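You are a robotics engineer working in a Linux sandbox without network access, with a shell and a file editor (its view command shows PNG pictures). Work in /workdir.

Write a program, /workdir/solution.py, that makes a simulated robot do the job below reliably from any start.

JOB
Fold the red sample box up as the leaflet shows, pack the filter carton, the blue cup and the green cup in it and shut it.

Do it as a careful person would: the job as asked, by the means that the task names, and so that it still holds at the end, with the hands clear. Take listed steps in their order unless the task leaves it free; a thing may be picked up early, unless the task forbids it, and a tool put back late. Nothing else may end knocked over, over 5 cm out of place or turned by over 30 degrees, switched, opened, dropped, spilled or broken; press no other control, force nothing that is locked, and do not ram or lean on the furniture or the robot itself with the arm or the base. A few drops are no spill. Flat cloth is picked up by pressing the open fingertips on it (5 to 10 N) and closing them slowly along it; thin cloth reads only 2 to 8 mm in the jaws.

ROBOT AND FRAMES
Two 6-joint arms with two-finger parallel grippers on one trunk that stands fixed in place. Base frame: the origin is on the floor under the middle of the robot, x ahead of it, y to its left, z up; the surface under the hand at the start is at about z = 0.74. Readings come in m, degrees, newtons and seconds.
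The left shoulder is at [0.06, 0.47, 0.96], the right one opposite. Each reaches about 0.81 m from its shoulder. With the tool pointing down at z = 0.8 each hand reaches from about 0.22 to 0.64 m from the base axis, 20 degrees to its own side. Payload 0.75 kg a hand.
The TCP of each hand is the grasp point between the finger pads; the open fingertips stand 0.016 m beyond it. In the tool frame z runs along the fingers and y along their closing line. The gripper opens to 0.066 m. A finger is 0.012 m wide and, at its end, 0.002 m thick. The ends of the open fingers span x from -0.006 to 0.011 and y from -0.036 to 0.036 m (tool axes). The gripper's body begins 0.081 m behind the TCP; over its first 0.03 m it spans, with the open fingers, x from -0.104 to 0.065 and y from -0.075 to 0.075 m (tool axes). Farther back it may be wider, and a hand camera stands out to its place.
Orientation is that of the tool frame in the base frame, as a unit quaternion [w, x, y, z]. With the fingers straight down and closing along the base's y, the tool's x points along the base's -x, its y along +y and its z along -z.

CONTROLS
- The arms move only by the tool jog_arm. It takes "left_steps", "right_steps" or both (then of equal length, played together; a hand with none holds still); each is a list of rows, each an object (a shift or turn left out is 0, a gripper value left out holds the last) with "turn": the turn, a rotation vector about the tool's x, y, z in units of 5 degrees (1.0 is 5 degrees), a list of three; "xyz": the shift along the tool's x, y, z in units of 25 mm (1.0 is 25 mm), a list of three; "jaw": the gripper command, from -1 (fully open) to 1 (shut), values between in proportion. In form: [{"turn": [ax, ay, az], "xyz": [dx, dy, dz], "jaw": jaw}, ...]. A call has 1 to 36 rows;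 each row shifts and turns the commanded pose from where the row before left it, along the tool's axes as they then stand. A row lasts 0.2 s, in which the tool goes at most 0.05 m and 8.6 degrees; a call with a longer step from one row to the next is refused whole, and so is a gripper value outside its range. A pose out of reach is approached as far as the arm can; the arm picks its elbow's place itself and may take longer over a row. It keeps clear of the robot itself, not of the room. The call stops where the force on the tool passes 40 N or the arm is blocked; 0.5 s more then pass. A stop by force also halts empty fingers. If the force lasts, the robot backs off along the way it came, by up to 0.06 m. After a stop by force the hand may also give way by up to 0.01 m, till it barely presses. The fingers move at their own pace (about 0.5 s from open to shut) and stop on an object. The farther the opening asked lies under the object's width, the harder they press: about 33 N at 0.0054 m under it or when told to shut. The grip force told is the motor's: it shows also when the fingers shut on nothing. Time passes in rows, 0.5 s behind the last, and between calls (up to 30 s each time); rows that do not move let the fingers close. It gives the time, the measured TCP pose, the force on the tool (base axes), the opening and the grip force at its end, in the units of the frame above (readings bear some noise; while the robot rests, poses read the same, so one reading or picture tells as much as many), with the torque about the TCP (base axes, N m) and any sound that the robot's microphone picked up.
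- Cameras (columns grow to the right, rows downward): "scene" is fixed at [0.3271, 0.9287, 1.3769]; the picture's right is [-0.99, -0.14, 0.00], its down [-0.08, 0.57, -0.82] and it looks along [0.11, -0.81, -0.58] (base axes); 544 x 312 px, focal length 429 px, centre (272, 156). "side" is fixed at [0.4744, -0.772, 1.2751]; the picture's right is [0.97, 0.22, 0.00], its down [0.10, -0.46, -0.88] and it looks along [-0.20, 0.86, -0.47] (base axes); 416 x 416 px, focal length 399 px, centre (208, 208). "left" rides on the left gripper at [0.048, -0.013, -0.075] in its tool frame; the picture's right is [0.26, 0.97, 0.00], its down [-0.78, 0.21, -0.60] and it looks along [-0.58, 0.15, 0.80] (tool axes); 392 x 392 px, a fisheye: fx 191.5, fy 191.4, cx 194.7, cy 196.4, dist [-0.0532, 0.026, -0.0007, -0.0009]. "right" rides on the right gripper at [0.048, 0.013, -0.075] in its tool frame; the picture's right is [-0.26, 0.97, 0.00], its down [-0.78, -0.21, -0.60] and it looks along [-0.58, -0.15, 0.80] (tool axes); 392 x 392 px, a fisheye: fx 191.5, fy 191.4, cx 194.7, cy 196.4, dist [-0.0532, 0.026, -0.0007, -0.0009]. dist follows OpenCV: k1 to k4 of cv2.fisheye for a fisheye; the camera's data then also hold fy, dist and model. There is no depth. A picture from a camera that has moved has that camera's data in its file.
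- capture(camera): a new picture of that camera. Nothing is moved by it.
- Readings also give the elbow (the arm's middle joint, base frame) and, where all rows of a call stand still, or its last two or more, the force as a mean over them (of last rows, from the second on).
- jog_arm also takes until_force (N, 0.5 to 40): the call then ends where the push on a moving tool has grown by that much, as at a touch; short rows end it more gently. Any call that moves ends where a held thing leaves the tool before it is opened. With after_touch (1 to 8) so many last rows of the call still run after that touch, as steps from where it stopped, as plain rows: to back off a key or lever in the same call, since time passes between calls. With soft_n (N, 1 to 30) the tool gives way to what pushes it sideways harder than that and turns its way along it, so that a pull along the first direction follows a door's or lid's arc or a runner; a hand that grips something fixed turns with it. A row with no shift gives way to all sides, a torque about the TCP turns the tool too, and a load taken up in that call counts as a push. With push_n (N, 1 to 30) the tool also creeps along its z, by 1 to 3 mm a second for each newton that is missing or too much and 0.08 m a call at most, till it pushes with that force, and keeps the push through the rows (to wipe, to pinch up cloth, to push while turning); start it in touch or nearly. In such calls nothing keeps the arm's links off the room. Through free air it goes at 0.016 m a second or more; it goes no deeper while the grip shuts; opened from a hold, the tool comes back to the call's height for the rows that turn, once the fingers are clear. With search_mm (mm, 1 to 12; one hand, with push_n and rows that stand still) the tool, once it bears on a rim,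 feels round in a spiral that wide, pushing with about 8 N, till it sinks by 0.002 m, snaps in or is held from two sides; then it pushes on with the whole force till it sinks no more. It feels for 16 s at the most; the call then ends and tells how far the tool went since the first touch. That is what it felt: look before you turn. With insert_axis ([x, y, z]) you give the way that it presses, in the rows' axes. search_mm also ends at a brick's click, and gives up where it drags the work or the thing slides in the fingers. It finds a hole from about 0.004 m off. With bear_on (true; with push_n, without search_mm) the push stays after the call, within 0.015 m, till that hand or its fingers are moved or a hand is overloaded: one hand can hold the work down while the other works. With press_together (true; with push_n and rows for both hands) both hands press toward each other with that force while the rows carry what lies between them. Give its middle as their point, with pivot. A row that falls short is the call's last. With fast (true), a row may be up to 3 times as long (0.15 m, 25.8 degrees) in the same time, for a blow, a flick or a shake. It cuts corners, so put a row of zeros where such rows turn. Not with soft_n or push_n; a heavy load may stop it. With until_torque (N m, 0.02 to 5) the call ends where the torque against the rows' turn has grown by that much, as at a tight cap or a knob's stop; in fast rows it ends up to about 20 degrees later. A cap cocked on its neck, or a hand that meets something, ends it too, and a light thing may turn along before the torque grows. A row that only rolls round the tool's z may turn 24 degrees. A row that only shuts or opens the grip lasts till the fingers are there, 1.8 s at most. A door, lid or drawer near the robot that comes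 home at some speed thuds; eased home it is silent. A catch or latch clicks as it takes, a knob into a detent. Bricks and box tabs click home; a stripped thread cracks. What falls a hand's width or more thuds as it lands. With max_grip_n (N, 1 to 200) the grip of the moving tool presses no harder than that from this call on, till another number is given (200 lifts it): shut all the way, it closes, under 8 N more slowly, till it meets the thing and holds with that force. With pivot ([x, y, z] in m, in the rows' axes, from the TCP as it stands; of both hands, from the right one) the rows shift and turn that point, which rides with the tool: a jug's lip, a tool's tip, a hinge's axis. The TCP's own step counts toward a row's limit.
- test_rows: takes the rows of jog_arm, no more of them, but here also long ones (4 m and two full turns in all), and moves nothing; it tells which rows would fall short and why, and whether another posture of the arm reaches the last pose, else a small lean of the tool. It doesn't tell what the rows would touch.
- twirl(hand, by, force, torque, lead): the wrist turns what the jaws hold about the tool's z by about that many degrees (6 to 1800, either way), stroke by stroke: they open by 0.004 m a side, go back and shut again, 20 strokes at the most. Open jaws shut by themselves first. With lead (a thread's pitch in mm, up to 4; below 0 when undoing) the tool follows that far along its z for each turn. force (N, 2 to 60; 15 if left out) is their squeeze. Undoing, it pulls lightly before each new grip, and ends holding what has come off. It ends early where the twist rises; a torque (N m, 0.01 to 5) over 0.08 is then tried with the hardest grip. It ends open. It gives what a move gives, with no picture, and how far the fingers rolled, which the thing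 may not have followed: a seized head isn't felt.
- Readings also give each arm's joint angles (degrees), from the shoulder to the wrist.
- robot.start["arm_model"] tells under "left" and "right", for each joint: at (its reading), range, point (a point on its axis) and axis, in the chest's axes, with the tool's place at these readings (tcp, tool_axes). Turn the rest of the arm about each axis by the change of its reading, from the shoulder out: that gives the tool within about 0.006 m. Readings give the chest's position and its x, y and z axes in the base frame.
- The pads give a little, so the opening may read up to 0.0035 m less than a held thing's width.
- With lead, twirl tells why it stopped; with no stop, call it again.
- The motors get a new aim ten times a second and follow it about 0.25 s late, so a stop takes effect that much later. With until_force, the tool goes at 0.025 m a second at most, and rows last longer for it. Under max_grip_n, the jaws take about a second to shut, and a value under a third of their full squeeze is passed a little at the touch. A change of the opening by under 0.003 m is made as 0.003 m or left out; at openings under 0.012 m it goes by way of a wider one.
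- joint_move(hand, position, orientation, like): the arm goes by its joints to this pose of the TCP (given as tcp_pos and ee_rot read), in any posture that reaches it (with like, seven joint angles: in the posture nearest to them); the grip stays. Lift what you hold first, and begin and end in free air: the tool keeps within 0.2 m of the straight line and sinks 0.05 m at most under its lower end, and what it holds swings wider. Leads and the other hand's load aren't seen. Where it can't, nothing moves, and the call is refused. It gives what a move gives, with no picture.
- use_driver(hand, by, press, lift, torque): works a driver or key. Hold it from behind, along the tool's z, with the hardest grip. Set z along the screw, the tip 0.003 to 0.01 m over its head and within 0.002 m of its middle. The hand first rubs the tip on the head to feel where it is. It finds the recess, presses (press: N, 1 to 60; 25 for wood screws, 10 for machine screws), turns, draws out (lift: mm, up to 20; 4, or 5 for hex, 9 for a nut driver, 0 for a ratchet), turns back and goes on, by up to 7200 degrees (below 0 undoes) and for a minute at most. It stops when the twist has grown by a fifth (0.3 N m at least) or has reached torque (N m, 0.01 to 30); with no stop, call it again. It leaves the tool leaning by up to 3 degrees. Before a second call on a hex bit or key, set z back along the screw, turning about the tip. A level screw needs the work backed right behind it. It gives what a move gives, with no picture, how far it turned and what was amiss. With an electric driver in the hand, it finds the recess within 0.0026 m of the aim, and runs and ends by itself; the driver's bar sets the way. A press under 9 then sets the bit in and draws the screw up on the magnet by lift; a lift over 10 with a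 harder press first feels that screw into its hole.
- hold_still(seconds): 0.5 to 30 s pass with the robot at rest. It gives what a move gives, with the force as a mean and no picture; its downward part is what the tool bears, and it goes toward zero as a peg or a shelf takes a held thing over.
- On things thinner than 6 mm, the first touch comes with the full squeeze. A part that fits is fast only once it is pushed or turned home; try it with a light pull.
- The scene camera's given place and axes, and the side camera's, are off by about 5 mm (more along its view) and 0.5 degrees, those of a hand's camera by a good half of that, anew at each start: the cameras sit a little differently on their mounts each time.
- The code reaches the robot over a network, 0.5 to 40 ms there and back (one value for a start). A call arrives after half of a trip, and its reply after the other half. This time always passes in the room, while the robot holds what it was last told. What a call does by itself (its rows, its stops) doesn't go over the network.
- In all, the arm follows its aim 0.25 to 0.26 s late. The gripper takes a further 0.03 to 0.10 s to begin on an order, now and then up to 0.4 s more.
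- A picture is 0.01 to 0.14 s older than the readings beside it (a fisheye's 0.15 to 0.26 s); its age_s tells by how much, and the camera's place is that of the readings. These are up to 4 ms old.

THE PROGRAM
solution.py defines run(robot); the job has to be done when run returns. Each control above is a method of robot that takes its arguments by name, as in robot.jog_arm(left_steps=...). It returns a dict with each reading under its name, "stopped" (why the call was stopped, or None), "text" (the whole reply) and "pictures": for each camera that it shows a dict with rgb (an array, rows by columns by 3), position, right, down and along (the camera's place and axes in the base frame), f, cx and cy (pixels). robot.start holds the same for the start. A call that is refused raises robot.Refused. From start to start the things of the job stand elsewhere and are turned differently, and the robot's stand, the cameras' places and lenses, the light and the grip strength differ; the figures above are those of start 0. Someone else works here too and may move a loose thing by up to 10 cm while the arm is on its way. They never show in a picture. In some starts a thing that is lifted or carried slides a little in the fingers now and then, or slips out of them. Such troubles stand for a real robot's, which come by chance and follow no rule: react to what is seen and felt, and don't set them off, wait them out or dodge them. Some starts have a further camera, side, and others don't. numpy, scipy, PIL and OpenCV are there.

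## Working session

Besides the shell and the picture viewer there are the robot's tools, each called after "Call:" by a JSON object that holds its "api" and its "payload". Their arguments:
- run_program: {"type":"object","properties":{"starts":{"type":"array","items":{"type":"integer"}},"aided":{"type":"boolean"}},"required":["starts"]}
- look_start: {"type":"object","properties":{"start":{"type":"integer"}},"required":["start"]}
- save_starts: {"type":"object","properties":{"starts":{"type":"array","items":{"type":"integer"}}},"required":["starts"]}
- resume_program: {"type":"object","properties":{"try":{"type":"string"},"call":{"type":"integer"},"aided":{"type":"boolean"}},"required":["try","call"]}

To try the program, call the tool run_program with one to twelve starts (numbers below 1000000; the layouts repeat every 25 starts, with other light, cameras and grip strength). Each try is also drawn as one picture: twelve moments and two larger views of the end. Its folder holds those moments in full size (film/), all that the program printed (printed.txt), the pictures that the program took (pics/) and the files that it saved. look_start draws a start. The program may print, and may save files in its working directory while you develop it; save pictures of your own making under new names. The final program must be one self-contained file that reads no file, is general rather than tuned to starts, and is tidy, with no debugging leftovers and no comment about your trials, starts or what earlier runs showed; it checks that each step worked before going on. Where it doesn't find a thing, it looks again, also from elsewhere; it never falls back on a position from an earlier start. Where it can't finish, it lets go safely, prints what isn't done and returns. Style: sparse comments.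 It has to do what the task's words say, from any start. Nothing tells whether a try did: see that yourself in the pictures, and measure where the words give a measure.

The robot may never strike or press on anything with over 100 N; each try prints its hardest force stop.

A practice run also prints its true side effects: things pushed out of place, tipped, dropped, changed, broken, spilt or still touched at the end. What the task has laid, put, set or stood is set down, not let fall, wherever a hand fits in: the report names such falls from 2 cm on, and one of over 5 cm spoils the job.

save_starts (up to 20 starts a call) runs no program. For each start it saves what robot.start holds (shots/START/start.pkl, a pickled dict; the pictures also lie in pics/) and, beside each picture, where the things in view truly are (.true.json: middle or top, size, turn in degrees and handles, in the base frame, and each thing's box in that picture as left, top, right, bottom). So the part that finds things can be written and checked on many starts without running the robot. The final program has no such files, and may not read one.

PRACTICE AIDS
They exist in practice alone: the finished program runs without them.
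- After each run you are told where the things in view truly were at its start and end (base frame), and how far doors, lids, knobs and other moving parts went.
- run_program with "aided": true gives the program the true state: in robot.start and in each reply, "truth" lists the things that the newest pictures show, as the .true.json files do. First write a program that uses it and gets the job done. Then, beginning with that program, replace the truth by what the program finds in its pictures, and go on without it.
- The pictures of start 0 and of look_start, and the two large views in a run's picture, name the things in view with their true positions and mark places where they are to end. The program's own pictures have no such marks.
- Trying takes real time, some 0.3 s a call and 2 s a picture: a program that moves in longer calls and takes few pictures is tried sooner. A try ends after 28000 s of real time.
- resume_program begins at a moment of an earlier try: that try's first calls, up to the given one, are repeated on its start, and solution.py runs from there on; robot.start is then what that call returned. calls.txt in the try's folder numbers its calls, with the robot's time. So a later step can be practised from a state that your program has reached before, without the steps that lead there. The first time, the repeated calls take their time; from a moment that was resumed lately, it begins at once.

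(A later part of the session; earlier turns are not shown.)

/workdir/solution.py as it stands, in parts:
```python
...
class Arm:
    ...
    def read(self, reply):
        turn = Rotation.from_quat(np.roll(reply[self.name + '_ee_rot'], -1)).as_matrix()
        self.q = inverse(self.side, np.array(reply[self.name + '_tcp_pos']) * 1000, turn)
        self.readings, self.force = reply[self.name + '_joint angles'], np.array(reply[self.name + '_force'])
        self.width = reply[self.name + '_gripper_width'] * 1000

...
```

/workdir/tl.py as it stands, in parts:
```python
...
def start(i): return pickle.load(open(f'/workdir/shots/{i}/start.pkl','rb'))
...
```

View /workdir/v/m_116.png

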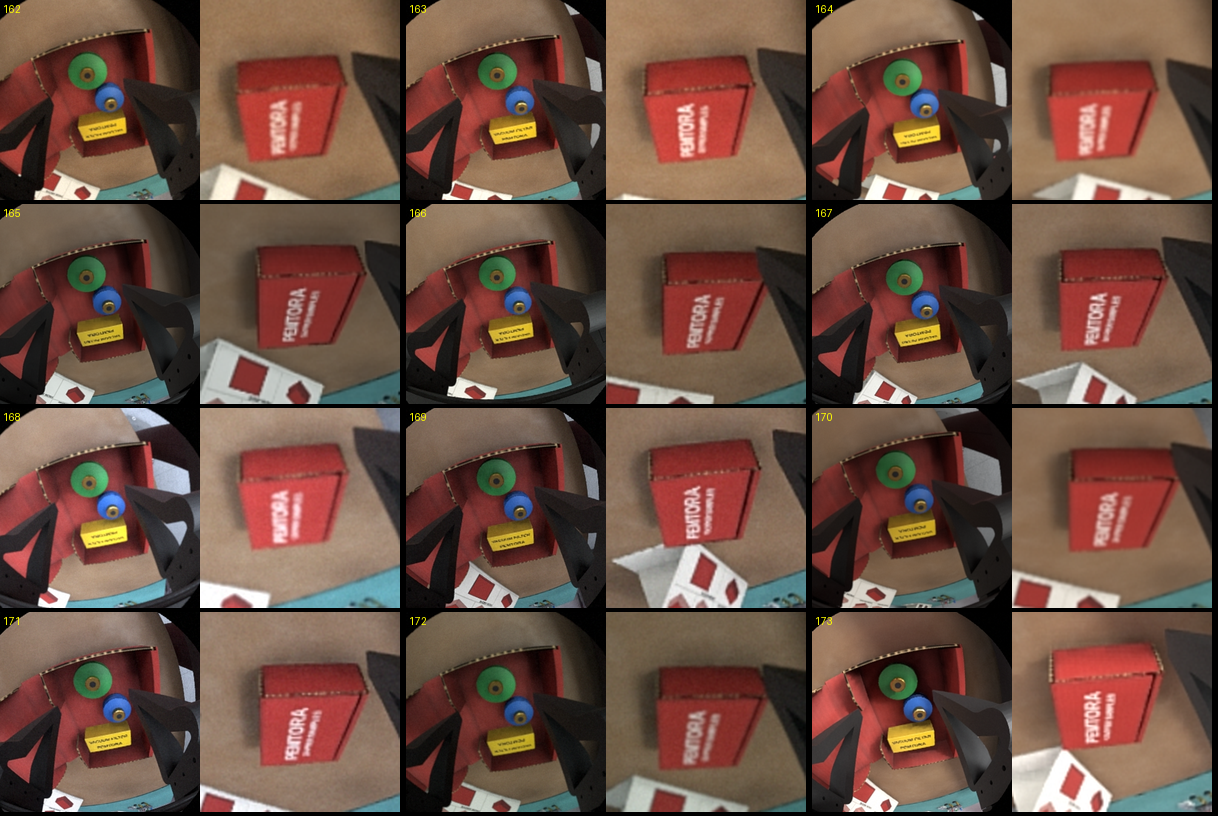

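```bash
cd /workdir
for s in 162 164 169 170; do ls runs/116_start$s | tr '\n' ' '; cat runs/116_start$s/printed.txt; done; sed -n 110,121p runs/115_start174/calls.txt; sed -n 126,138p runs/115_start151/calls.txt
```

```text
calls.txt film film.png pics printed.txt solution.py The box is folded, packed and shut.
calls.txt film film.png pics printed.txt solution.py The box is folded, packed and shut.
calls.txt film film.png pics printed.txt solution.py The box is folded, packed and shut.
calls.txt film film.png pics printed.txt solution.py The box is folded, packed and shut.
110 169.5 s capture
111 169.5 s capture
112 172.8 s jog_arm
113 174.7 s jog_arm
114 177.3 s jog_arm
115 178.0 s joint_move
116 179.3 s jog_arm
117 181.4 s jog_arm
118 185.8 s jog_arm
119 186.5 s joint_move
120 187.6 s hold_still
121 187.6 s capture
126 189.3 s capture
127 189.3 s capture
128 189.3 s capture
129 189.3 s capture
130 193.1 s jog_arm
131 195.0 s jog_arm
132 197.6 s jog_arm
133 198.3 s joint_move
134 199.6 s jog_arm
135 201.7 s jog_arm
136 205.9 s jog_arm
137 206.6 s joint_move
138 207.3 s joint_move
```

```bash
cd /workdir; cmp solution.py runs/116_start173/solution.py && cmp solution.py runs/115_start151/solution.py && echo same; python3 - <<'E'
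import ast,re,tokenize,io
s=open('solution.py').read(); t=ast.parse(s)
names=set()
for n in ast.walk(t):
    if isinstance(n,(ast.FunctionDef,ast.ClassDef)): names.add(n.name)
    if isinstance(n,ast.Name) and isinstance(n.ctx,ast.Store): names.add(n.id)
    if isinstance(n,ast.Attribute) and isinstance(n.ctx,ast.Store): names.add(n.attr)
    if isinstance(n,ast.alias): names.add((n.asname or n.name).split('.')[0])
print('used once:',[n for n in sorted(names) if len(re.findall(r'\b'+re.escape(n)+r'\b',s))<2])
for f in ast.walk(t):
    if isinstance(f,ast.FunctionDef):
        st={n.id for n in ast.walk(f) if isinstance(n,ast.Name) and isinstance(n.ctx,ast.Store)}|{a.arg for a in f.args.args}
        ld={n.id for n in ast.walk(f) if isinstance(n,ast.Name) and isinstance(n.ctx,ast.Load)}
        if st-ld-{'_','self'}: print('unused local',f.name,st-ld-{'_','self'})
for k in tokenize.generate_tokens(io.StringIO(s).readline):
    if k.type==tokenize.COMMENT and '-----' not in k.string: print(k.start[0],k.string)
E
grep -nE 'open\(|print\(|pickle|truth|\.save|imwrite|time\.' solution.py; sed -n 1,22p solution.py
```

```text
same
used once: []
unused local __init__ {'p'}
182 # Box frame: origin under the middle of the base, x toward the lid, y to the left.
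378 # degrees for each N m
381 # z, least x and y, most x and y
438 # of the joints, the shoulder's place and turn, the camera's place and turn
814 # each fixed camera's correction
853 # A stop drops the commands of both arms. Card that snaps or gives way in the jaws causes one, too.
1236 # a miss against the box tells nothing about the joints' sag
1242 # Where the box is worked on: within both arms' reach, with the lid turned away from the leaflet.
1248 # a side that leans out lifts its ears into the way of the wall top
1250 # front wall, its tool's azimuth and tilt, reach and slide on the inner wall
1253 # front wall, wall top, inner wall, tool's tilt, opening, reach, push
1259 # the same for a wall that is bent already, where the other finger has to set the front wall upright
1333 # A flat side lies against the very tip of the finger and would slip off in the last turn.
1738 # The item may sit off the middle of the jaws.
1795:        print(f'Gave up ({trouble}). Not done:', '; '.join(dict.fromkeys(undone)))
1797:        print('The box is folded, packed and shut.')
"""Folds the red sample box, packs it and shuts it. Lengths are in mm, angles in degrees."""
import contextlib
import copy
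import functools
import itertools
import re

import cv2
import numpy as np
from scipy.ndimage import binary_opening, distance_transform_edt, label, map_coordinates
from scipy.spatial.transform import Rotation

TABLE = 740.0
SIGN = {'left': 1, 'right': -1}
X, Y, Z = np.eye(3)


class Failed(Exception):
    pass


def vec(*a):
```

```bash
cd /workdir; for d in runs/*; do if [ -f $d/solution.py ] && ! grep -q 'development harness' $d/solution.py && grep -q 'folded, packed and shut' $d/solution.py; then echo "$(basename $d | cut -d_ -f1) $(tail -1 $d/printed.txt | cut -c1-60)"; fi; done | sort | uniq -c
```

```text
      2 080 The box is folded, packed and shut.
     10 094 The box is folded, packed and shut.
     10 095 The box is folded, packed and shut.
     10 096 The box is folded, packed and shut.
      3 097 The box is folded, packed and shut.
      1 098 Gave up (the tabs did not click). Not done: lock the front w
      9 098 The box is folded, packed and shut.
     12 115 The box is folded, packed and shut.
     12 116 The box is folded, packed and shut.
```

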